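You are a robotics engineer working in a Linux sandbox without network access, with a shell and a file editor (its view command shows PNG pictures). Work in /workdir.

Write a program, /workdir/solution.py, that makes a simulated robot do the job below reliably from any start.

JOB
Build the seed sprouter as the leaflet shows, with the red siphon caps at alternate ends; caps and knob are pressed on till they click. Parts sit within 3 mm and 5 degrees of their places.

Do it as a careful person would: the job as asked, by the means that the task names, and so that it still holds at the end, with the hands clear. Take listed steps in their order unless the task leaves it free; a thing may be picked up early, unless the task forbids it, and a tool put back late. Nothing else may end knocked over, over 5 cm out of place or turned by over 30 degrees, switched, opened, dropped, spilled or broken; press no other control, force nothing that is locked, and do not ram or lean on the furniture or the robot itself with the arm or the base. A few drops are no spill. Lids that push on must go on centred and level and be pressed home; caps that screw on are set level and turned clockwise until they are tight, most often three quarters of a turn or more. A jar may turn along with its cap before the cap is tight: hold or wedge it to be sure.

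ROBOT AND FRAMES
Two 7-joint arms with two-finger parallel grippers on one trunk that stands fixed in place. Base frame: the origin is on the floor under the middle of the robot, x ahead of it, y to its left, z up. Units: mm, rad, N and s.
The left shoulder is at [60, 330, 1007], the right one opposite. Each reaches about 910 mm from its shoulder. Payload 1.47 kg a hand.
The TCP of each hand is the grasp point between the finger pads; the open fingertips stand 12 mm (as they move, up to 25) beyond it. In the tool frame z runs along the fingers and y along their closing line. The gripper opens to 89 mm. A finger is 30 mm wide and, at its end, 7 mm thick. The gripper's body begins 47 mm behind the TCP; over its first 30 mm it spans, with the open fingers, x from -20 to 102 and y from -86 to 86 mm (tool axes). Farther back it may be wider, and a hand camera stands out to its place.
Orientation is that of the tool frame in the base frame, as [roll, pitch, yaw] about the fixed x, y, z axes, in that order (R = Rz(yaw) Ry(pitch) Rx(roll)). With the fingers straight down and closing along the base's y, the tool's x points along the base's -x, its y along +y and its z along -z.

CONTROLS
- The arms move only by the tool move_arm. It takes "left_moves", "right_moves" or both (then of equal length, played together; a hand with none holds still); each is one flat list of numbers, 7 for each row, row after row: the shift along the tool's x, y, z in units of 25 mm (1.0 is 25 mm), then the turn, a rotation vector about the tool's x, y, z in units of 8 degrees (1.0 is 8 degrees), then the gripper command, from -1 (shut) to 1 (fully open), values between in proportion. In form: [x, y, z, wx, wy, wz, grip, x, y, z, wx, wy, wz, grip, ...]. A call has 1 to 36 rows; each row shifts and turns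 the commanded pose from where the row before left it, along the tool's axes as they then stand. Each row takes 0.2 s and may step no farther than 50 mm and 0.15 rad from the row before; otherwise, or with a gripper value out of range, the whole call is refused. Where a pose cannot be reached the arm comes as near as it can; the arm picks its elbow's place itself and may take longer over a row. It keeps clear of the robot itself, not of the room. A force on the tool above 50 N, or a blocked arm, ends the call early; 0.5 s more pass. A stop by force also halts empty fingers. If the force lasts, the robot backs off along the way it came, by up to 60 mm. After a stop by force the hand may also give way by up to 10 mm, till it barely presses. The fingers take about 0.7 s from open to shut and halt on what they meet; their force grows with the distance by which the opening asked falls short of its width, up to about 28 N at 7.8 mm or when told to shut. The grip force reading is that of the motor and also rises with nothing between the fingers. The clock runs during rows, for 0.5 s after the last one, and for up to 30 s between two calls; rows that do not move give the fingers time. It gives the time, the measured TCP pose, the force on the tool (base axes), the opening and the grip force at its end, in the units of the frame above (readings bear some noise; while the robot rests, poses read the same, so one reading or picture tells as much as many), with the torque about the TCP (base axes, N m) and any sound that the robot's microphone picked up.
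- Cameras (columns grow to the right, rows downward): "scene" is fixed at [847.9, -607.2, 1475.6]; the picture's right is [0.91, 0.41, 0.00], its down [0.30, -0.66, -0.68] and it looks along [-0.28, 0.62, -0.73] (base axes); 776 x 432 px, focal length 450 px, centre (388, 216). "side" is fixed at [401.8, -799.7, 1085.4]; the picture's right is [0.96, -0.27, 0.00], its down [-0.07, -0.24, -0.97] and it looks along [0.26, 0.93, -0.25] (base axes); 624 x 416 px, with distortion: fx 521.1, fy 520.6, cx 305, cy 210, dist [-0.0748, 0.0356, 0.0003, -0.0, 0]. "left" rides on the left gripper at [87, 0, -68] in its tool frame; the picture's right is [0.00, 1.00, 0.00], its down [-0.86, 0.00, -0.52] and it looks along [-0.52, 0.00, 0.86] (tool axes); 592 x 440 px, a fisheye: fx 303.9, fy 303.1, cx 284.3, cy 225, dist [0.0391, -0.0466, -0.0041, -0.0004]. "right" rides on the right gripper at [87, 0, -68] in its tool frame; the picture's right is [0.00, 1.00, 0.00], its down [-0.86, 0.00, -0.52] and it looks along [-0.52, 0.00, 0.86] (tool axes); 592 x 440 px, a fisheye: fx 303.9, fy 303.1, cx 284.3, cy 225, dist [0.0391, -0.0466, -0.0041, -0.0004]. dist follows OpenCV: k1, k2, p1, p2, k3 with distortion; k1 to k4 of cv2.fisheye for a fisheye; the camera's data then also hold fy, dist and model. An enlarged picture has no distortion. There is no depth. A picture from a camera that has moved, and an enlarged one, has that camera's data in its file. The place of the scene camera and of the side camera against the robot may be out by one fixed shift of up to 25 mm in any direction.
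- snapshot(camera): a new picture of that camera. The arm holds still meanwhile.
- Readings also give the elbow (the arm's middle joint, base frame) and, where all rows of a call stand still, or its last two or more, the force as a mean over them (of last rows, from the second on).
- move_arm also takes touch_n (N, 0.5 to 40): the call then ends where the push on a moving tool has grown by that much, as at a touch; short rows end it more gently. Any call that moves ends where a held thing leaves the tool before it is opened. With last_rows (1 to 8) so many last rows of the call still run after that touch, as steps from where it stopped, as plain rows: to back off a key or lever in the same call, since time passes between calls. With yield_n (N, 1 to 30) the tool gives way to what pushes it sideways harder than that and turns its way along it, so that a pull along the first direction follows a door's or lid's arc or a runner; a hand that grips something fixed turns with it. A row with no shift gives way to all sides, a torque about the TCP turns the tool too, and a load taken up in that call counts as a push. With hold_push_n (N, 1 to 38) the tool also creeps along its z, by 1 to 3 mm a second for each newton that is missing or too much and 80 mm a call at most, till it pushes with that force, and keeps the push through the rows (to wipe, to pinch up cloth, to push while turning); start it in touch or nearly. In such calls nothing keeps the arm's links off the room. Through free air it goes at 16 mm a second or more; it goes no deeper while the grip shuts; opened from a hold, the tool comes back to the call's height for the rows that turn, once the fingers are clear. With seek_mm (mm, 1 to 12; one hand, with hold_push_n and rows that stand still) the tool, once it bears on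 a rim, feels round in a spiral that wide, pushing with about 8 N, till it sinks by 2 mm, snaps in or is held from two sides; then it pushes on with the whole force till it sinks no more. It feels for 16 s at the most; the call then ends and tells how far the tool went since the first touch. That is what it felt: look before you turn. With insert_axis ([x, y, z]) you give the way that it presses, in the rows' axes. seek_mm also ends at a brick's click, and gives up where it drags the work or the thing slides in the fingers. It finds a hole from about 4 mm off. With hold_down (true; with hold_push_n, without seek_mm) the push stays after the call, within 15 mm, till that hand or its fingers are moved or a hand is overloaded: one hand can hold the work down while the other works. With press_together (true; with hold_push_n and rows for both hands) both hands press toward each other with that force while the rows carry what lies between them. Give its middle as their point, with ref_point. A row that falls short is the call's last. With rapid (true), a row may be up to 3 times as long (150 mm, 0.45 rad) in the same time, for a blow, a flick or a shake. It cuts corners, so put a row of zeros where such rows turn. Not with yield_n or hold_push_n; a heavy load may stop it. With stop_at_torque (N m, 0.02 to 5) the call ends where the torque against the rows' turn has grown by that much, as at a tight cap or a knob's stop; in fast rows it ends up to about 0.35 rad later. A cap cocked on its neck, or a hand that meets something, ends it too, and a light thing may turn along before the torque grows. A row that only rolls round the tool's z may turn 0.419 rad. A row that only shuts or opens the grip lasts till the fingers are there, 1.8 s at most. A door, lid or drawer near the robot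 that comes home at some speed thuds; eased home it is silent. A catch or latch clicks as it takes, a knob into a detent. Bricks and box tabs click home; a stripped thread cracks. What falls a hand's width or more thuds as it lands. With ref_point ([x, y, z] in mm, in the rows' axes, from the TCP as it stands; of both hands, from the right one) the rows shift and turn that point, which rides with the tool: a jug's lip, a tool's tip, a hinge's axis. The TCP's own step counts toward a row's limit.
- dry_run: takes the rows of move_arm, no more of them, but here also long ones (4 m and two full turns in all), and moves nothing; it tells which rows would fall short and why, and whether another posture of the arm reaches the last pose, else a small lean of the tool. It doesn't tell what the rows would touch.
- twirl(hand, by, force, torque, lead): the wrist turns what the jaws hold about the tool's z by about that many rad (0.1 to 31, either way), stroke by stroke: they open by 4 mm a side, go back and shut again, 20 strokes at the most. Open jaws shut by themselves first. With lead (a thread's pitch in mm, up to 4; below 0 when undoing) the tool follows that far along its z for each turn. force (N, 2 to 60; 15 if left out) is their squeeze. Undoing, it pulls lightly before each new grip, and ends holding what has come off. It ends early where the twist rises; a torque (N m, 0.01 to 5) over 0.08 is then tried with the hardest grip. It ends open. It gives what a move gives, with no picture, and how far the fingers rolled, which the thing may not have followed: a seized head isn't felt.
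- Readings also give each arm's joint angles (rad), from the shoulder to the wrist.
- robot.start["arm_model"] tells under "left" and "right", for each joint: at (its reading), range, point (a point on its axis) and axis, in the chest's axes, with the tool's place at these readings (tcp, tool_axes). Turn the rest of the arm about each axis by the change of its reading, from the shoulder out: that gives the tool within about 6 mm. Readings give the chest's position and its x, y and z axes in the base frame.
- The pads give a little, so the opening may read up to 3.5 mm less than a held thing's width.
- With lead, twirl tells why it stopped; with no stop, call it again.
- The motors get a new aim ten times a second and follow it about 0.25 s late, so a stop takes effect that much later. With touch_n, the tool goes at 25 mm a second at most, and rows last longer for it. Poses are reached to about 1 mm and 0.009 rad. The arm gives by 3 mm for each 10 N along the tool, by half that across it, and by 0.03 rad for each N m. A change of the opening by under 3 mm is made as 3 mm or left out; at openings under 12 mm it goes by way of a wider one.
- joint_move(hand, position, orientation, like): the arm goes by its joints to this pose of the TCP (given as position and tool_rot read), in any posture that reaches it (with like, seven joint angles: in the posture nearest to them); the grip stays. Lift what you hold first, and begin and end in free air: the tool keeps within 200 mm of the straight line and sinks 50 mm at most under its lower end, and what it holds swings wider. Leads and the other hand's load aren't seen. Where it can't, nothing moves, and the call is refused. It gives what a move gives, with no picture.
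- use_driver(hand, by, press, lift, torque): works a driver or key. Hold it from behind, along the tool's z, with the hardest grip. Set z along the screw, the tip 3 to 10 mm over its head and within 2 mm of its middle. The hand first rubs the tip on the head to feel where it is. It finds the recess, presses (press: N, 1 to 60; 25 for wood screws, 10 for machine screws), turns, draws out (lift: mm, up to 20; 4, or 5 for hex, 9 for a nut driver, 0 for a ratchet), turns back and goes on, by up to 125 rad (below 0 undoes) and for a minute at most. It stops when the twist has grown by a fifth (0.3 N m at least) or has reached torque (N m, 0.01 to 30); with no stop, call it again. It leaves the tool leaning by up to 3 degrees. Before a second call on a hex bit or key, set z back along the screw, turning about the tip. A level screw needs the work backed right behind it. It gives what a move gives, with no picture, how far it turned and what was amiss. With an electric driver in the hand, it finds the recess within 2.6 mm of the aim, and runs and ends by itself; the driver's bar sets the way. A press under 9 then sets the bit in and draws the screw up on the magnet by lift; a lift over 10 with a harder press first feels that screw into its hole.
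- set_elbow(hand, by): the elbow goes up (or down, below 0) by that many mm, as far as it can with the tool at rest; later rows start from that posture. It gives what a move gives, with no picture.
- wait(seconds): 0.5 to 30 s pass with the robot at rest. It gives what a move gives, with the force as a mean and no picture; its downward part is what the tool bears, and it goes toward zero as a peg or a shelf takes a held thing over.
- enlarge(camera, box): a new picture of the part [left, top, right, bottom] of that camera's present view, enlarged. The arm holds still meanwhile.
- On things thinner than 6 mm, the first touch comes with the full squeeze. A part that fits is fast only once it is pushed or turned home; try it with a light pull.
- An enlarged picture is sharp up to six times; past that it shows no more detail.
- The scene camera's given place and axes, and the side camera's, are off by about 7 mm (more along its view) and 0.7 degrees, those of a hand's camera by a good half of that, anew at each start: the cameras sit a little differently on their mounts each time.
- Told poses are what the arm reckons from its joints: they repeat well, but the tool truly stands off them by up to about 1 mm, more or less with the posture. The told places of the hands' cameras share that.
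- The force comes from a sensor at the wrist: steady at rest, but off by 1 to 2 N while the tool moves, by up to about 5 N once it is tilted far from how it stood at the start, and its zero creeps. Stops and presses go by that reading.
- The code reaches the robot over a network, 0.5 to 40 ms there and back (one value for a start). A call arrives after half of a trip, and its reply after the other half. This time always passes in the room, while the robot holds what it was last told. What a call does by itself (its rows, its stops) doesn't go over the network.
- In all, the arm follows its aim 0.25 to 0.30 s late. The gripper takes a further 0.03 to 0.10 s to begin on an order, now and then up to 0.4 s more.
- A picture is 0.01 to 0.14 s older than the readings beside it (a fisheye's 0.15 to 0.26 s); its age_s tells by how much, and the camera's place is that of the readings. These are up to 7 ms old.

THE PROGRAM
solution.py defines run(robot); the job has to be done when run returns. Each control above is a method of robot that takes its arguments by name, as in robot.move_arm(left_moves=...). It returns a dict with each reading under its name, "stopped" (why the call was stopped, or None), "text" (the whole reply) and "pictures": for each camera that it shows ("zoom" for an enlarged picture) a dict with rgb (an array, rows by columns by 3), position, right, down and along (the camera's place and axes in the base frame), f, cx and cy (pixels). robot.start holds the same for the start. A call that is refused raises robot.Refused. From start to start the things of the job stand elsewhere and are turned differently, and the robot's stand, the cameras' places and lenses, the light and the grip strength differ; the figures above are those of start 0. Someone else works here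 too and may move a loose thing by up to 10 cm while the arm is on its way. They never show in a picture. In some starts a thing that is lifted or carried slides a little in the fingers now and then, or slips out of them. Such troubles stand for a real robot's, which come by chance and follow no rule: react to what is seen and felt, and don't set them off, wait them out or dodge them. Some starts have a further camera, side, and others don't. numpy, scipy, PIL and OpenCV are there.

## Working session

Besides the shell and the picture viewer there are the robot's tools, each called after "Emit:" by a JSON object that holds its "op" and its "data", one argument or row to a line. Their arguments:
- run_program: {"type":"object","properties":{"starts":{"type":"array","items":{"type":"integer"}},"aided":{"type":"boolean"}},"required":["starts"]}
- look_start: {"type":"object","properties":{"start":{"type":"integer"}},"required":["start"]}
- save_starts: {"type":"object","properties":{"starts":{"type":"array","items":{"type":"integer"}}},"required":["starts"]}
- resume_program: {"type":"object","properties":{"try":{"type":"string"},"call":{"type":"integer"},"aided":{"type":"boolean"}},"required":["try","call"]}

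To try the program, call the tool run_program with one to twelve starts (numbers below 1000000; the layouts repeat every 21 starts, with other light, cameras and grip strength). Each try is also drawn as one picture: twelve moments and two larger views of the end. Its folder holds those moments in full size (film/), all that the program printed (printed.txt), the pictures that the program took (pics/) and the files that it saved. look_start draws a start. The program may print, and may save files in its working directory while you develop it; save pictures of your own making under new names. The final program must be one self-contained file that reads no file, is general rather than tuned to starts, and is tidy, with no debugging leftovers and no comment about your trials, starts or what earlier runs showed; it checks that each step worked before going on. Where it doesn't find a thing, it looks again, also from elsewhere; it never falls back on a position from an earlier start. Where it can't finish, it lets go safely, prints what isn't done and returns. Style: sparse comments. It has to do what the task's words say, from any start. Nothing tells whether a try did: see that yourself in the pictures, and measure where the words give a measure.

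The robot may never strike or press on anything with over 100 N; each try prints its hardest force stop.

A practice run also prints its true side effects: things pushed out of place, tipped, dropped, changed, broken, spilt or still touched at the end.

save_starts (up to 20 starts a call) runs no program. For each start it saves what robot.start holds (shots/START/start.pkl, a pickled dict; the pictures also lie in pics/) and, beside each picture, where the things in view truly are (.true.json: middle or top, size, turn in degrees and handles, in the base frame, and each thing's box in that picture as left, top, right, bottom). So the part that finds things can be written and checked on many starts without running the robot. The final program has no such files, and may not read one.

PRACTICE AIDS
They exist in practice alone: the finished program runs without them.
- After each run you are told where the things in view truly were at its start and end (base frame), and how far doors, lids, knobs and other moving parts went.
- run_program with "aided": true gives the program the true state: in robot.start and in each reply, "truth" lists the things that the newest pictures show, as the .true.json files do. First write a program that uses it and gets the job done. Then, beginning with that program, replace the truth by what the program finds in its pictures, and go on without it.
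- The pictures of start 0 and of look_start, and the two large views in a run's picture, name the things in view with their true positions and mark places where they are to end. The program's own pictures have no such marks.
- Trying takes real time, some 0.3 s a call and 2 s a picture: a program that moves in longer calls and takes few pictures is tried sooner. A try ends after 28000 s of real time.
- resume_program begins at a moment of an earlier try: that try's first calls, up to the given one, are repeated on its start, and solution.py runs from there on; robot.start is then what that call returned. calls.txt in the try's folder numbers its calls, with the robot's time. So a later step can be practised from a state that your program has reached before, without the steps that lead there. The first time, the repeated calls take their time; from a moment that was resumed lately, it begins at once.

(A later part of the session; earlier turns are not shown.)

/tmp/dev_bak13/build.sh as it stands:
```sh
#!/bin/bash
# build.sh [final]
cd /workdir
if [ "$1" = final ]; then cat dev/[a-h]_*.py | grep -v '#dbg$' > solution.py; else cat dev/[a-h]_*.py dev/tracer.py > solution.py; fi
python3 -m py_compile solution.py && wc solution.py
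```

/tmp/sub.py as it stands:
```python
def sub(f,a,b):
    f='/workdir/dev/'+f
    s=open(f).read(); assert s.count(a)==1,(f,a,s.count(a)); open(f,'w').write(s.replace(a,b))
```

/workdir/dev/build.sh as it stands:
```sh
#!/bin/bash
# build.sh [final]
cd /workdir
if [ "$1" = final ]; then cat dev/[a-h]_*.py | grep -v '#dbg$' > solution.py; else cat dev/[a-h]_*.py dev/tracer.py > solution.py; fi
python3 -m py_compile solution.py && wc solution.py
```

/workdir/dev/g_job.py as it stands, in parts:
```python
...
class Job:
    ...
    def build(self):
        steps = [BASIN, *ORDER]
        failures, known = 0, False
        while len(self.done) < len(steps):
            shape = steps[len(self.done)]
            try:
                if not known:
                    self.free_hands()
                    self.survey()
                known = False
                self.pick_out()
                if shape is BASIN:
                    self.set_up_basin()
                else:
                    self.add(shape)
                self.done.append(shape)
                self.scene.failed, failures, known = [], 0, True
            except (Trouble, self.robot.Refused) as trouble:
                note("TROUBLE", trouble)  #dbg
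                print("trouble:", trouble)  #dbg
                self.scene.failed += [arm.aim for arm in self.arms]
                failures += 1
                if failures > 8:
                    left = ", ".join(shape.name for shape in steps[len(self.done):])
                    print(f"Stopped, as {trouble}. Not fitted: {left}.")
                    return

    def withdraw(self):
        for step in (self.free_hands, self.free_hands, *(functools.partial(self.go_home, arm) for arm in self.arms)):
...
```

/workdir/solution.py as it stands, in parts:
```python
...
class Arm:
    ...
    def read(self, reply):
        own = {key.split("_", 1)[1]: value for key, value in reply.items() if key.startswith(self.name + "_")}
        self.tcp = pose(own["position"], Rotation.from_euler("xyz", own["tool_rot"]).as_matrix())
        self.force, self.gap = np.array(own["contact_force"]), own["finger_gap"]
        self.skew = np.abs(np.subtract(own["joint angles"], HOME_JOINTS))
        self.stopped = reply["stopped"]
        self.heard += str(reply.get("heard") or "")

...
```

Emit:
{"op": "run_program", "data": {
  "starts": [243,244,245,246,247,248,249,250,251,252,253,254]
}}

```text
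start 243: the program ran to its end; ended at 716 s after 430 calls; force stops 0; side effects: none; picture: runs/072_start243/film.png
truly, at the start (base frame, mm): drip basin middle [727.0, 24.0, 776.0], turned -91.0 degrees; seed tray middle [740.0, 192.0, 775.0], turned -91.0 degrees; divider middle [730.0, -246.0, 768.0], turned -91.0 degrees; seed tray middle [610.0, 193.0, 775.0], turned -91.0 degrees; divider middle [729.0, -291.0, 768.0], turned -91.0 degrees; seed tray middle [777.0, 438.0, 774.0], turned -108.0 degrees; divider middle [729.0, -336.0, 768.0], turned -91.0 degrees; water tank middle [619.0, 399.0, 775.0], turned 73.0 degrees; sprouter lid middle [731.0, -144.0, 765.0], turned -91.0 degrees; siphon cap middle [581.0, -31.0, 764.0], turned 53.0 degrees; siphon cap middle [653.0, -147.0, 764.0], turned 165.0 degrees; siphon cap middle [544.0, -183.0, 764.0], turned -59.0 degrees; lid knob middle [627.0, -350.0, 767.0], turned 16.0 degrees; sprouter board middle [672.0, 25.0, 752.0], turned -91.0 degrees
truly, at the end (base frame, mm): drip basin middle [579.0, 7.0, 776.0], turned -91.0 degrees; seed tray middle [579.0, 8.0, 843.0], turned 89.0 degrees; divider middle [579.0, 7.0, 809.0], turned -91.0 degrees; seed tray middle [580.0, 7.0, 810.0], turned -91.0 degrees; divider middle [580.0, 7.0, 842.0], turned -91.0 degrees; seed tray middle [579.0, 7.0, 876.0], turned -91.0 degrees; divider middle [579.0, 8.0, 875.0], turned -91.0 degrees; water tank middle [579.0, 7.0, 909.0], turned 89.0 degrees; sprouter lid middle [579.0, 6.0, 931.0], turned -91.0 degrees; siphon cap middle [578.0, -37.0, 871.0], turned -85.0 degrees; siphon cap middle [579.0, -37.0, 805.0], turned -106.0 degrees; siphon cap middle [580.0, 52.0, 838.0], turned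 1.0 degrees; lid knob middle [579.0, 6.0, 942.0], turned 61.0 degrees; door lever middle [389.0, 672.0, 1021.0], turned to -0.0 degrees (shut 0.0, open 40.0); door middle [100.0, 672.0, 999.0], turned to 0.0 degrees (shut 0.0, open 100.0)
truly, parts that move: door lever turns from 0 (shut) to 40 (open) degrees: -0 at the start, -0 to -0 on the way, -0 at the end; door turns from 0 (shut) to 100 (open) degrees: 0 at the start, 0 to 0 on the way, 0 at the end

start 244: the program ran to its end; ended at 698 s after 406 calls; force stops 0; side effects: none; picture: runs/072_start244/film.png
truly, at the start (base frame, mm): drip basin middle [699.0, 180.0, 776.0], turned -96.0 degrees; seed tray middle [740.0, 338.0, 775.0], turned -90.0 degrees; divider middle [734.0, -100.0, 768.0], turned -90.0 degrees; seed tray middle [610.0, 338.0, 775.0], turned -90.0 degrees; divider middle [734.0, -145.0, 768.0], turned -90.0 degrees; seed tray middle [761.0, 516.0, 775.0], turned -59.0 degrees; divider middle [734.0, -190.0, 768.0], turned -90.0 degrees; water tank middle [592.0, 539.0, 775.0], turned -162.0 degrees; sprouter lid middle [739.0, 36.0, 765.0], turned -174.0 degrees; siphon cap middle [565.0, 28.0, 764.0], turned 92.0 degrees; siphon cap middle [645.0, -24.0, 764.0], turned 1.0 degrees; siphon cap middle [555.0, -125.0, 764.0], turned -144.0 degrees; lid knob middle [598.0, -102.0, 767.0], turned -166.0 degrees; door lever middle [389.0, 822.0, 1021.0], turned to -0.0 degrees (shut 0.0, open 40.0); door middle [100.0, 822.0, 999.0], turned to 0.0 degrees (shut 0.0, open 100.0)
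truly, at the end (base frame, mm): drip basin middle [581.0, 90.0, 776.0], turned -90.0 degrees; seed tray middle [580.0, 90.0, 843.0], turned 90.0 degrees; divider middle [581.0, 91.0, 809.0], turned -90.0 degrees; seed tray middle [580.0, 91.0, 810.0], turned -89.0 degrees; divider middle [580.0, 91.0, 842.0], turned -90.0 degrees; seed tray middle [580.0, 90.0, 876.0], turned -90.0 degrees; divider middle [579.0, 90.0, 875.0], turned -90.0 degrees; water tank middle [580.0, 90.0, 909.0], turned 90.0 degrees; sprouter lid middle [580.0, 91.0, 931.0], turned 90.0 degrees; siphon cap middle [580.0, 46.0, 871.0], turned 140.0 degrees; siphon cap middle [581.0, 47.0, 805.0], turned 107.0 degrees; siphon cap middle [580.0, 134.0, 838.0], turned 111.0 degrees; lid knob middle [580.0, 91.0, 942.0], turned -154.0 degrees
truly, parts that move: door lever turns from 0 (shut) to 40 (open) degrees: -0 at the start, -0 to -0 on the way, -0 at the end; door turns from 0 (shut) to 100 (open) degrees: 0 at the start, 0 to 0 on the way, 0 at the end

start 245: the program ran to its end; ended at 810 s after 477 calls; force stops 0; side effects: none; picture: runs/072_start245/film.png
truly, at the start (base frame, mm): drip basin middle [593.0, 179.0, 776.0], turned 147.0 degrees; seed tray middle [740.0, 338.0, 775.0], turned -90.0 degrees; divider middle [734.0, -100.0, 768.0], turned -90.0 degrees; seed tray middle [610.0, 338.0, 775.0], turned -90.0 degrees; divider middle [734.0, -145.0, 768.0], turned -90.0 degrees; seed tray middle [761.0, 593.0, 773.0], turned 124.0 degrees; divider middle [734.0, -190.0, 768.0], turned -90.0 degrees; water tank middle [588.0, 514.0, 775.0], turned 78.0 degrees; sprouter lid middle [734.0, 2.0, 765.0], turned -90.0 degrees; siphon cap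 middle [546.0, 15.0, 764.0], turned -180.0 degrees; siphon cap middle [570.0, -29.0, 764.0], turned 147.0 degrees; siphon cap middle [611.0, -112.0, 764.0], turned -74.0 degrees; lid knob middle [742.0, -287.0, 751.0], turned 155.0 degrees; sprouter board middle [674.0, 170.0, 752.0], turned -90.0 degrees
truly, at the end (base frame, mm): drip basin middle [580.0, 82.0, 776.0], turned 89.0 degrees; seed tray middle [579.0, 82.0, 843.0], turned 89.0 degrees; divider middle [579.0, 82.0, 809.0], turned -91.0 degrees; seed tray middle [580.0, 82.0, 810.0], turned -91.0 degrees; divider middle [579.0, 82.0, 842.0], turned -91.0 degrees; seed tray middle [579.0, 82.0, 876.0], turned -91.0 degrees; divider middle [579.0, 82.0, 875.0], turned -91.0 degrees; water tank middle [579.0, 82.0, 909.0], turned 89.0 degrees; sprouter lid middle [579.0, 82.0, 931.0], turned -90.0 degrees; siphon cap middle [578.0, 38.0, 871.0], turned -166.0 degrees; siphon cap middle [579.0, 38.0, 805.0], turned 132.0 degrees; siphon cap middle [580.0, 126.0, 838.0], turned -119.0 degrees; lid knob middle [579.0, 82.0, 942.0], turned 115.0 degrees
truly, parts that move: door lever turns from 0 (shut) to 40 (open) degrees: -0 at the start, -0 to -0 on the way, -0 at the end

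start 246: the program ran to its end; ended at 818 s after 473 calls; force stops 0; side effects: none; picture: runs/072_start246/film.png
truly, at the start (base frame, mm): drip basin middle [729.0, 220.0, 776.0], turned -90.0 degrees; seed tray middle [740.0, 388.0, 775.0], turned -90.0 degrees; divider middle [734.0, -50.0, 768.0], turned -90.0 degrees; seed tray middle [577.0, 211.0, 775.0], turned 6.0 degrees; divider middle [734.0, -95.0, 768.0], turned -90.0 degrees; seed tray middle [782.0, 540.0, 775.0], turned 175.0 degrees; divider middle [734.0, -140.0, 768.0], turned -90.0 degrees; water tank middle [594.0, 648.0, 772.0], turned -64.0 degrees; sprouter lid middle [734.0, 52.0, 765.0], turned -90.0 degrees; siphon cap middle [570.0, 96.0, 764.0], turned -173.0 degrees; siphon cap middle [583.0, 23.0, 764.0], turned 79.0 degrees; siphon cap middle [560.0, -38.0, 764.0], turned 93.0 degrees; lid knob middle [563.0, -174.0, 767.0], turned -28.0 degrees; checked napkin middle [720.0, -292.0, 761.0], its own corners [[727.0, -247.0, 741.0], [617.0, -270.0, 742.0], [745.0, -300.0, 780.0], [809.0, -346.0, 741.0]], 27% lying open; sprouter board middle [674.0, 220.0, 752.0], turned -90.0 degrees
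truly, at the end (base frame, mm): drip basin middle [579.0, -30.0, 776.0], turned -90.0 degrees; seed tray middle [580.0, -29.0, 843.0], turned 90.0 degrees; divider middle [580.0, -29.0, 809.0], turned -90.0 degrees; seed tray middle [579.0, -30.0, 810.0], turned -90.0 degrees; divider middle [579.0, -29.0, 842.0], turned -90.0 degrees; seed tray middle [579.0, -29.0, 876.0], turned -90.0 degrees; divider middle [580.0, -29.0, 875.0], turned -90.0 degrees; water tank middle [579.0, -30.0, 909.0], turned -90.0 degrees; sprouter lid middle [578.0, -30.0, 931.0], turned -90.0 degrees; siphon cap middle [579.0, -74.0, 805.0], turned -143.0 degrees; siphon cap middle [580.0, -73.0, 871.0], turned 35.0 degrees; siphon cap middle [580.0, 15.0, 838.0], turned 2.0 degrees; lid knob middle [578.0, -30.0, 942.0], turned 95.0 degrees; sprouter board middle [674.0, 220.0, 752.0], turned -90.0 degrees
truly, parts that move: door lever turns from 0 (shut) to 40 (open) degrees: -0 at the start, -0 to -0 on the way, -0 at the end

start 247: the program ran to its end; ended at 784 s after 449 calls; force stops 0; side effects: none; picture: runs/072_start247/film.png
truly, at the start (base frame, mm): drip basin middle [675.0, 181.0, 776.0], turned 179.0 degrees; seed tray middle [740.0, 381.0, 775.0], turned -90.0 degrees; divider middle [735.0, -57.0, 768.0], turned -90.0 degrees; seed tray middle [610.0, 381.0, 775.0], turned -90.0 degrees; divider middle [735.0, -102.0, 768.0], turned -90.0 degrees; seed tray middle [795.0, 590.0, 775.0], turned 60.0 degrees; divider middle [736.0, -147.0, 768.0], turned -90.0 degrees; water tank middle [599.0, 637.0, 772.0], turned -170.0 degrees; sprouter lid middle [735.0, 45.0, 765.0], turned -90.0 degrees; siphon cap middle [550.0, 119.0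, 764.0], turned -154.0 degrees; siphon cap middle [559.0, 40.0, 764.0], turned -60.0 degrees; siphon cap middle [637.0, -60.0, 764.0], turned 33.0 degrees; lid knob middle [666.0, -193.0, 767.0], turned -11.0 degrees; sprouter board middle [675.0, 213.0, 752.0], turned -90.0 degrees
truly, at the end (base frame, mm): drip basin middle [581.0, -28.0, 776.0], turned 91.0 degrees; seed tray middle [581.0, -28.0, 843.0], turned 91.0 degrees; divider middle [581.0, -28.0, 809.0], turned -90.0 degrees; seed tray middle [581.0, -28.0, 810.0], turned -89.0 degrees; divider middle [581.0, -28.0, 842.0], turned -89.0 degrees; seed tray middle [581.0, -28.0, 876.0], turned -89.0 degrees; divider middle [581.0, -27.0, 875.0], turned -90.0 degrees; water tank middle [581.0, -28.0, 909.0], turned 91.0 degrees; sprouter lid middle [581.0, -28.0, 931.0], turned -89.0 degrees; siphon cap middle [582.0, -72.0, 805.0], turned -108.0 degrees; siphon cap middle [580.0, 16.0, 838.0], turned -179.0 degrees; siphon cap middle [581.0, -72.0, 871.0], turned 48.0 degrees; lid knob middle [581.0, -28.0, 943.0], turned 8.0 degrees; sprouter board middle [675.0, 213.0, 752.0], turned -90.0 degrees
truly, parts that move: door lever turns from 0 (shut) to 40 (open) degrees: -0 at the start, -0 to -0 on the way, -0 at the end

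start 248: the program ran to its end; ended at 702 s after 420 calls; force stops 0; side effects: none; picture: runs/072_start248/film.png
truly, at the start (base frame, mm): drip basin middle [651.0, 130.0, 776.0], turned -7.0 degrees; seed tray middle [736.0, 283.0, 775.0], turned -90.0 degrees; divider middle [732.0, -155.0, 768.0], turned -90.0 degrees; seed tray middle [606.0, 283.0, 775.0], turned -90.0 degrees; divider middle [732.0, -200.0, 768.0], turned -90.0 degrees; seed tray middle [745.0, 544.0, 772.0], turned 104.0 degrees; divider middle [732.0, -245.0, 768.0], turned -90.0 degrees; water tank middle [589.0, 502.0, 775.0], turned 110.0 degrees; sprouter lid middle [760.0, -41.0, 765.0], turned -92.0 degrees; siphon cap middle [532.0, 19.0, 764.0], turned -27.0 degrees; siphon cap middle [627.0, -22.0, 764.0], turned 115.0 degrees; siphon cap middle [624.0, -138.0, 764.0], turned 137.0 degrees; lid knob middle [818.0, -286.0, 767.0], turned 38.0 degrees; sprouter board middle [670.0, 115.0, 752.0], turned -90.0 degrees
truly, at the end (base frame, mm): drip basin middle [619.0, 5.0, 776.0], turned -90.0 degrees; seed tray middle [618.0, 4.0, 843.0], turned 90.0 degrees; divider middle [619.0, 5.0, 809.0], turned -90.0 degrees; seed tray middle [618.0, 4.0, 810.0], turned -90.0 degrees; divider middle [619.0, 5.0, 842.0], turned -90.0 degrees; seed tray middle [618.0, 4.0, 876.0], turned -90.0 degrees; divider middle [618.0, 4.0, 875.0], turned -90.0 degrees; water tank middle [618.0, 4.0, 909.0], turned 91.0 degrees; sprouter lid middle [618.0, 4.0, 931.0], turned -89.0 degrees; siphon cap middle [618.0, -40.0, 805.0], turned 64.0 degrees; siphon cap middle [618.0, -40.0, 871.0], turned 176.0 degrees; siphon cap middle [618.0, 48.0, 838.0], turned -58.0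 degrees; lid knob middle [618.0, 4.0, 942.0], turned 84.0 degrees; door lever middle [389.0, 772.0, 1021.0], turned to -0.0 degrees (shut 0.0, open 40.0)
truly, parts that move: door lever turns from 0 (shut) to 40 (open) degrees: -0 at the start, -0 to -0 on the way, -0 at the end

start 249: the program ran to its end; ended at 672 s after 407 calls; force stops 0; side effects: none; picture: runs/072_start249/film.png
truly, at the start (base frame, mm): drip basin middle [726.0, 157.0, 776.0], turned -90.0 degrees; seed tray middle [737.0, 325.0, 775.0], turned -90.0 degrees; divider middle [731.0, -113.0, 768.0], turned -90.0 degrees; seed tray middle [585.0, 280.0, 775.0], turned 21.0 degrees; divider middle [731.0, -158.0, 768.0], turned -90.0 degrees; seed tray middle [784.0, 481.0, 775.0], turned -165.0 degrees; divider middle [731.0, -203.0, 768.0], turned -90.0 degrees; water tank middle [587.0, 517.0, 775.0], turned -121.0 degrees; sprouter lid middle [731.0, -11.0, 765.0], turned -90.0 degrees; siphon cap middle [603.0, 3.0, 764.0], turned 159.0 degrees; siphon cap middle [588.0, -31.0, 764.0], turned 59.0 degrees; siphon cap middle [615.0, -127.0, 764.0], turned -160.0 degrees; lid knob middle [565.0, -187.0, 767.0], turned 149.0 degrees; sprouter board middle [671.0, 157.0, 752.0], turned -90.0 degrees
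truly, at the end (base frame, mm): drip basin middle [574.0, 86.0, 776.0], turned -90.0 degrees; seed tray middle [574.0, 87.0, 843.0], turned 90.0 degrees; divider middle [574.0, 87.0, 809.0], turned -90.0 degrees; seed tray middle [574.0, 87.0, 810.0], turned -90.0 degrees; divider middle [575.0, 87.0, 842.0], turned -90.0 degrees; seed tray middle [574.0, 87.0, 876.0], turned -90.0 degrees; divider middle [574.0, 87.0, 875.0], turned -90.0 degrees; water tank middle [574.0, 87.0, 909.0], turned -90.0 degrees; sprouter lid middle [573.0, 86.0, 931.0], turned -90.0 degrees; siphon cap middle [574.0, 131.0, 838.0], turned 130.0 degrees; siphon cap middle [574.0, 43.0, 805.0], turned 44.0 degrees; siphon cap middle [574.0, 43.0, 871.0], turned -100.0 degrees; lid knob middle [573.0, 86.0, 942.0], turned 104.0 degrees; door lever middle [389.0, 772.0, 1021.0], turned to -0.0 degrees (shut 0.0, open 40.0)
truly, parts that move: door lever turns from 0 (shut) to 40 (open) degrees: -0 at the start, -0 to -0 on the way, -0 at the end

start 250: the program ran to its end; ended at 642 s after 387 calls; force stops 0; side effects: none; picture: runs/072_start250/film.png
truly, at the start (base frame, mm): drip basin middle [726.0, 170.0, 776.0], turned -90.0 degrees; seed tray middle [736.0, 338.0, 775.0], turned -90.0 degrees; divider middle [732.0, -100.0, 768.0], turned -90.0 degrees; seed tray middle [577.0, 260.0, 775.0], turned 78.0 degrees; divider middle [732.0, -145.0, 768.0], turned -90.0 degrees; seed tray middle [769.0, 573.0, 775.0], turned 101.0 degrees; divider middle [732.0, -190.0, 768.0], turned -90.0 degrees; water tank middle [583.0, 495.0, 775.0], turned 94.0 degrees; sprouter lid middle [756.0, 3.0, 765.0], turned 83.0 degrees; siphon cap middle [588.0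, 62.0, 764.0], turned -68.0 degrees; siphon cap middle [662.0, -28.0, 764.0], turned -141.0 degrees; siphon cap middle [564.0, -66.0, 764.0], turned 160.0 degrees; lid knob middle [707.0, -224.0, 767.0], turned -164.0 degrees; sprouter board middle [671.0, 170.0, 752.0], turned -90.0 degrees
truly, at the end (base frame, mm): drip basin middle [575.0, 69.0, 776.0], turned -90.0 degrees; seed tray middle [575.0, 69.0, 843.0], turned -91.0 degrees; divider middle [575.0, 69.0, 809.0], turned -91.0 degrees; seed tray middle [575.0, 69.0, 810.0], turned 89.0 degrees; divider middle [575.0, 69.0, 842.0], turned -91.0 degrees; seed tray middle [574.0, 69.0, 876.0], turned 89.0 degrees; divider middle [574.0, 69.0, 875.0], turned -91.0 degrees; water tank middle [573.0, 69.0, 909.0], turned 89.0 degrees; sprouter lid middle [574.0, 69.0, 931.0], turned 89.0 degrees; siphon cap middle [575.0, 113.0, 871.0], turned -128.0 degrees; siphon cap middle [576.0, 113.0, 805.0], turned 144.0 degrees; siphon cap middle [574.0, 25.0, 838.0], turned 160.0 degrees; lid knob middle [574.0, 69.0, 942.0], turned -31.0 degrees
truly, parts that move: door lever turns from 0 (shut) to 40 (open) degrees: -0 at the start, -0 to -0 on the way, -0 at the end

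start 251: the program ran to its end; ended at 754 s after 437 calls; force stops 0; side effects: none; picture: runs/072_start251/film.png
truly, at the start (base frame, mm): drip basin middle [602.0, 158.0, 776.0], turned 113.0 degrees; seed tray middle [740.0, 338.0, 775.0], turned -90.0 degrees; divider middle [734.0, -100.0, 768.0], turned -90.0 degrees; seed tray middle [610.0, 338.0, 775.0], turned -90.0 degrees; divider middle [734.0, -145.0, 768.0], turned -90.0 degrees; seed tray middle [780.0, 499.0, 775.0], turned -154.0 degrees; divider middle [734.0, -190.0, 768.0], turned -90.0 degrees; water tank middle [606.0, 542.0, 775.0], turned -1.0 degrees; sprouter lid middle [734.0, 2.0, 765.0], turned -90.0 degrees; siphon cap middle [555.0, 48.0, 764.0], turned -177.0 degrees; siphon cap middle [516.0, -5.0, 748.0], turned 90.0 degrees; siphon cap middle [542.0, -136.0, 764.0], turned 40.0 degrees; lid knob middle [645.0, -132.0, 767.0], turned -89.0 degrees; sprouter board middle [674.0, 170.0, 752.0], turned -90.0 degrees
truly, at the end (base frame, mm): drip basin middle [604.0, 20.0, 776.0], turned 90.0 degrees; seed tray middle [604.0, 20.0, 843.0], turned 90.0 degrees; divider middle [604.0, 20.0, 809.0], turned -90.0 degrees; seed tray middle [604.0, 20.0, 810.0], turned -90.0 degrees; divider middle [604.0, 20.0, 842.0], turned -90.0 degrees; seed tray middle [603.0, 20.0, 876.0], turned -90.0 degrees; divider middle [604.0, 20.0, 875.0], turned -90.0 degrees; water tank middle [603.0, 19.0, 909.0], turned -90.0 degrees; sprouter lid middle [603.0, 20.0, 931.0], turned -90.0 degrees; siphon cap middle [604.0, 64.0, 838.0], turned 77.0 degrees; siphon cap middle [604.0, -24.0, 805.0], turned 21.0 degrees; siphon cap middle [603.0, -24.0, 871.0], turned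 115.0 degrees; lid knob middle [603.0, 20.0, 942.0], turned -44.0 degrees
truly, parts that move: door lever turns from 0 (shut) to 40 (open) degrees: -0 at the start, -0 to -0 on the way, -0 at the end

start 252: the program ran to its end; ended at 866 s after 505 calls; force stops 0; side effects: none; picture: runs/072_start252/film.png
truly, at the start (base frame, mm): drip basin middle [682.0, 23.0, 776.0], turned 69.0 degrees; seed tray middle [735.0, 184.0, 775.0], turned -90.0 degrees; divider middle [730.0, -254.0, 768.0], turned -90.0 degrees; seed tray middle [605.0, 184.0, 775.0], turned -90.0 degrees; divider middle [730.0, -299.0, 768.0], turned -90.0 degrees; seed tray middle [764.0, 368.0, 775.0], turned 178.0 degrees; divider middle [730.0, -344.0, 768.0], turned -90.0 degrees; water tank middle [588.0, 446.0, 771.0], turned -29.0 degrees; sprouter lid middle [741.0, -176.0, 765.0], turned -173.0 degrees; siphon cap middle [565.0, -39.0, 764.0], turned -29.0 degrees; siphon cap middle [578.0, -108.0, 764.0], turned -135.0 degrees; siphon cap middle [604.0, -246.0, 764.0], turned 90.0 degrees; lid knob middle [816.0, -299.0, 767.0], turned 5.0 degrees; sprouter board middle [669.0, 16.0, 752.0], turned -90.0 degrees
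truly, at the end (base frame, mm): drip basin middle [575.0, 7.0, 776.0], turned 90.0 degrees; seed tray middle [575.0, 7.0, 843.0], turned 90.0 degrees; divider middle [575.0, 7.0, 809.0], turned -90.0 degrees; seed tray middle [575.0, 7.0, 810.0], turned -90.0 degrees; divider middle [575.0, 7.0, 842.0], turned -90.0 degrees; seed tray middle [574.0, 7.0, 876.0], turned -90.0 degrees; divider middle [575.0, 7.0, 875.0], turned 90.0 degrees; water tank middle [574.0, 7.0, 909.0], turned -90.0 degrees; sprouter lid middle [574.0, 7.0, 931.0], turned 90.0 degrees; siphon cap middle [575.0, 51.0, 838.0], turned 16.0 degrees; siphon cap middle [575.0, -37.0, 805.0], turned 31.0 degrees; siphon cap middle [575.0, -37.0, 871.0], turned 165.0 degrees; lid knob middle [574.0, 7.0, 942.0], turned 126.0 degrees; door lever middle [389.0, 672.0, 1021.0], turned to -0.0 degrees (shut 0.0, open 40.0); door middle [100.0, 672.0, 999.0], turned to 0.0 degrees (shut 0.0, open 100.0)
truly, parts that move: door lever turns from 0 (shut) to 40 (open) degrees: -0 at the start, -0 to -0 on the way, -0 at the end; door turns from 0 (shut) to 100 (open) degrees: 0 at the start, 0 to 0 on the way, 0 at the end

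start 253: the program ran to its end; ended at 588 s after 353 calls; force stops 0; side effects: none; picture: runs/072_start253/film.png
truly, at the start (base frame, mm): drip basin middle [729.0, 70.0, 776.0], turned -90.0 degrees; seed tray middle [740.0, 238.0, 775.0], turned -90.0 degrees; divider middle [734.0, -200.0, 768.0], turned -90.0 degrees; seed tray middle [582.0, 208.0, 775.0], turned -172.0 degrees; divider middle [734.0, -245.0, 768.0], turned -90.0 degrees; seed tray middle [778.0, 415.0, 775.0], turned -79.0 degrees; divider middle [734.0, -290.0, 768.0], turned -90.0 degrees; water tank middle [583.0, 379.0, 775.0], turned -169.0 degrees; sprouter lid middle [717.0, -83.0, 765.0], turned -165.0 degrees; siphon cap middle [576.0, -72.0, 764.0], turned 83.0 degrees; siphon cap middle [579.0, -128.0, 764.0], turned 98.0 degrees; siphon cap middle [557.0, -204.0, 764.0], turned -93.0 degrees; lid knob middle [635.0, -255.0, 767.0], turned 87.0 degrees
truly, at the end (base frame, mm): drip basin middle [590.0, 50.0, 776.0], turned -90.0 degrees; seed tray middle [589.0, 50.0, 843.0], turned -90.0 degrees; divider middle [590.0, 50.0, 809.0], turned -90.0 degrees; seed tray middle [590.0, 50.0, 810.0], turned 90.0 degrees; divider middle [589.0, 50.0, 842.0], turned -90.0 degrees; seed tray middle [589.0, 50.0, 876.0], turned 90.0 degrees; divider middle [590.0, 49.0, 875.0], turned -90.0 degrees; water tank middle [589.0, 49.0, 909.0], turned 90.0 degrees; sprouter lid middle [589.0, 49.0, 931.0], turned -90.0 degrees; siphon cap middle [590.0, 94.0, 805.0], turned 68.0 degrees; siphon cap middle [589.0, 6.0, 838.0], turned 157.0 degrees; siphon cap middle [590.0, 94.0, 871.0], turned -139.0 degrees; lid knob middle [589.0, 49.0, 942.0], turned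 72.0 degrees
truly, parts that move: door lever turns from 0 (shut) to 40 (open) degrees: -0 at the start, -0 to -0 on the way, -0 at the end

start 254: the program ran to its end; ended at 673 s after 397 calls; force stops 0; side effects: none; picture: runs/072_start254/film.png
truly, at the start (base frame, mm): drip basin middle [695.0, 117.0, 776.0], turned -27.0 degrees; seed tray middle [740.0, 288.0, 775.0], turned -90.0 degrees; divider middle [734.0, -150.0, 768.0], turned -90.0 degrees; seed tray middle [610.0, 288.0, 775.0], turned -90.0 degrees; divider middle [734.0, -195.0, 768.0], turned -90.0 degrees; seed tray middle [835.0, 488.0, 773.0], turned -136.0 degrees; divider middle [734.0, -240.0, 768.0], turned -90.0 degrees; water tank middle [562.0, 460.0, 775.0], turned 99.0 degrees; sprouter lid middle [734.0, -48.0, 765.0], turned -90.0 degrees; siphon cap middle [646.0, -57.0, 764.0], turned 14.0 degrees; siphon cap middle [550.0, -79.0, 764.0], turned -37.0 degrees; siphon cap middle [636.0, -105.0, 764.0], turned 11.0 degrees; lid knob middle [760.0, -287.0, 767.0], turned -174.0 degrees; sprouter board middle [674.0, 120.0, 752.0], turned -90.0 degrees; checked napkin middle [720.0, -392.0, 761.0], its own corners [[727.0, -347.0, 741.0], [617.0, -370.0, 742.0], [745.0, -400.0, 780.0], [809.0, -446.0, 741.0]], 27% lying open
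truly, at the end (base frame, mm): drip basin middle [579.0, 70.0, 776.0], turned -90.0 degrees; seed tray middle [579.0, 69.0, 843.0], turned 90.0 degrees; divider middle [579.0, 70.0, 809.0], turned -90.0 degrees; seed tray middle [579.0, 69.0, 810.0], turned -90.0 degrees; divider middle [580.0, 69.0, 842.0], turned -90.0 degrees; seed tray middle [579.0, 69.0, 876.0], turned -90.0 degrees; divider middle [580.0, 69.0, 875.0], turned -90.0 degrees; water tank middle [579.0, 69.0, 909.0], turned 90.0 degrees; sprouter lid middle [579.0, 69.0, 931.0], turned -89.0 degrees; siphon cap middle [579.0, 25.0, 805.0], turned 118.0 degrees; siphon cap middle [579.0, 113.0, 838.0], turned -40.0 degrees; siphon cap middle [579.0, 25.0, 871.0], turned 71.0 degrees; lid knob middle [579.0, 69.0, 942.0], turned -83.0 degrees
truly, parts that move: door lever turns from 0 (shut) to 40 (open) degrees: -0 at the start, -0 to -0 on the way, -0 at the end
```

View /workdir/runs/072_start247/film.png

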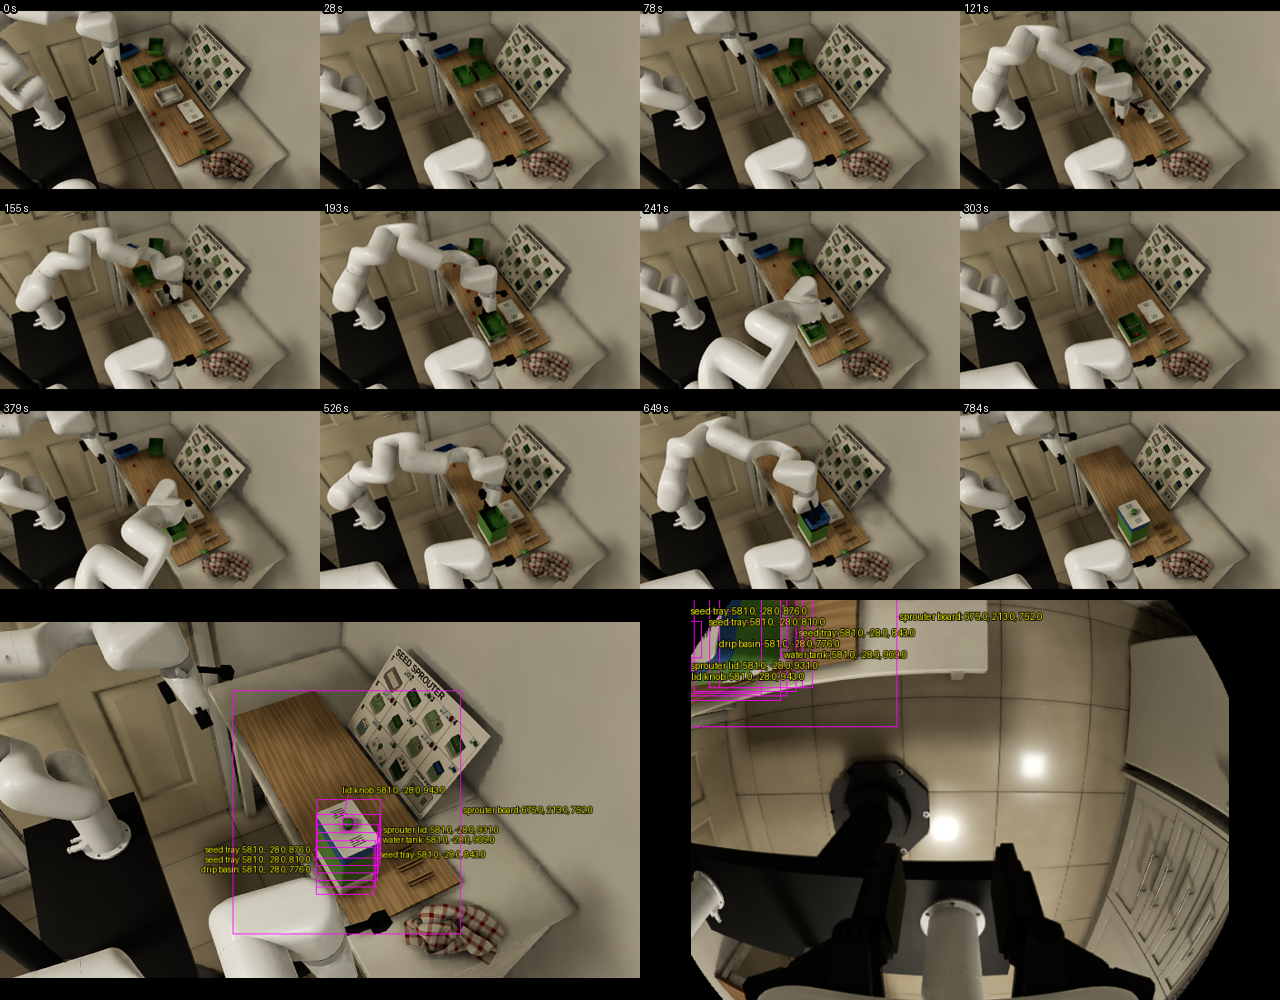

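```bash
cd /workdir; cat runs/072_*/printed.txt | head; head -5 runs/072_start247/calls.txt; ls runs/072_start247/pics | head -5; cat runs/072_start247/pics/$(ls runs/072_start247/pics | grep json | sed -n 8p) | head -c 600
```

```text
1 6.6 s move_arm
2 13.2 s move_arm
3 15.3 s move_arm
4 15.3 s enlarge
5 15.4 s snapshot
000_left.json
000_left.png
000_right.json
000_right.png
000_scene.json
{"position": [601.2, -201.1, 1130.4], "right": [0.0016, -1.0, -0.0028], "down": [-1.0, -0.0016, -0.0001], "along": [0.0, 0.0028, -1.0], "f": 360.6, "cx": 296.5, "cy": 210.8, "age_s": 0.221}
```

```bash
cd /workdir; cat > /tmp/e.py <<'EOF'
exec(open('/tmp/sub.py').read())
sub('g_job.py','''                print("trouble:", trouble)  #dbg
''','')
sub('g_job.py','''                    print(f"Stopped, as {trouble}. Not fitted: {left}.")
                    return
''','''                    print(f"Stopped, as {trouble}. Not fitted: {left}.")
                    return
                print(f"Looking again, as {trouble}.")
''')
EOF
python3 /tmp/e.py; dev/build.sh final; tail -45 solution.py; cp solution.py /tmp/final_v2.py
```

```text
 1825 11596 89783 solution.py
        for arm in self.arms:
            if arm.gap < 1.2:
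                arm.load = None
            with contextlib.suppress(Trouble):
                if arm.aim[2, 3] < 1000:
                    arm.follow([arm.within_reach(raised(arm.aim, 40))], step=10)
            if arm.load:
                self.put_away(arm)

    def build(self):
        steps = [BASIN, *ORDER]
        failures, known = 0, False
        while len(self.done) < len(steps):
            shape = steps[len(self.done)]
            try:
                if not known:
                    self.free_hands()
                    self.survey()
                known = False
                self.pick_out()
                if shape is BASIN:
                    self.set_up_basin()
                else:
                    self.add(shape)
                self.done.append(shape)
                self.scene.failed, failures, known = [], 0, True
            except (Trouble, self.robot.Refused) as trouble:
                self.scene.failed += [arm.aim for arm in self.arms]
                failures += 1
                if failures > 8:
                    left = ", ".join(shape.name for shape in steps[len(self.done):])
                    print(f"Stopped, as {trouble}. Not fitted: {left}.")
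                    return
                print(f"Looking again, as {trouble}.")

    def withdraw(self):
        for step in (self.free_hands, self.free_hands, *(functools.partial(self.go_home, arm) for arm in self.arms)):
            with contextlib.suppress(Trouble, self.robot.Refused):
                step()


def run(robot):
    job = Job(robot)
    job.build()
    job.withdraw()
```

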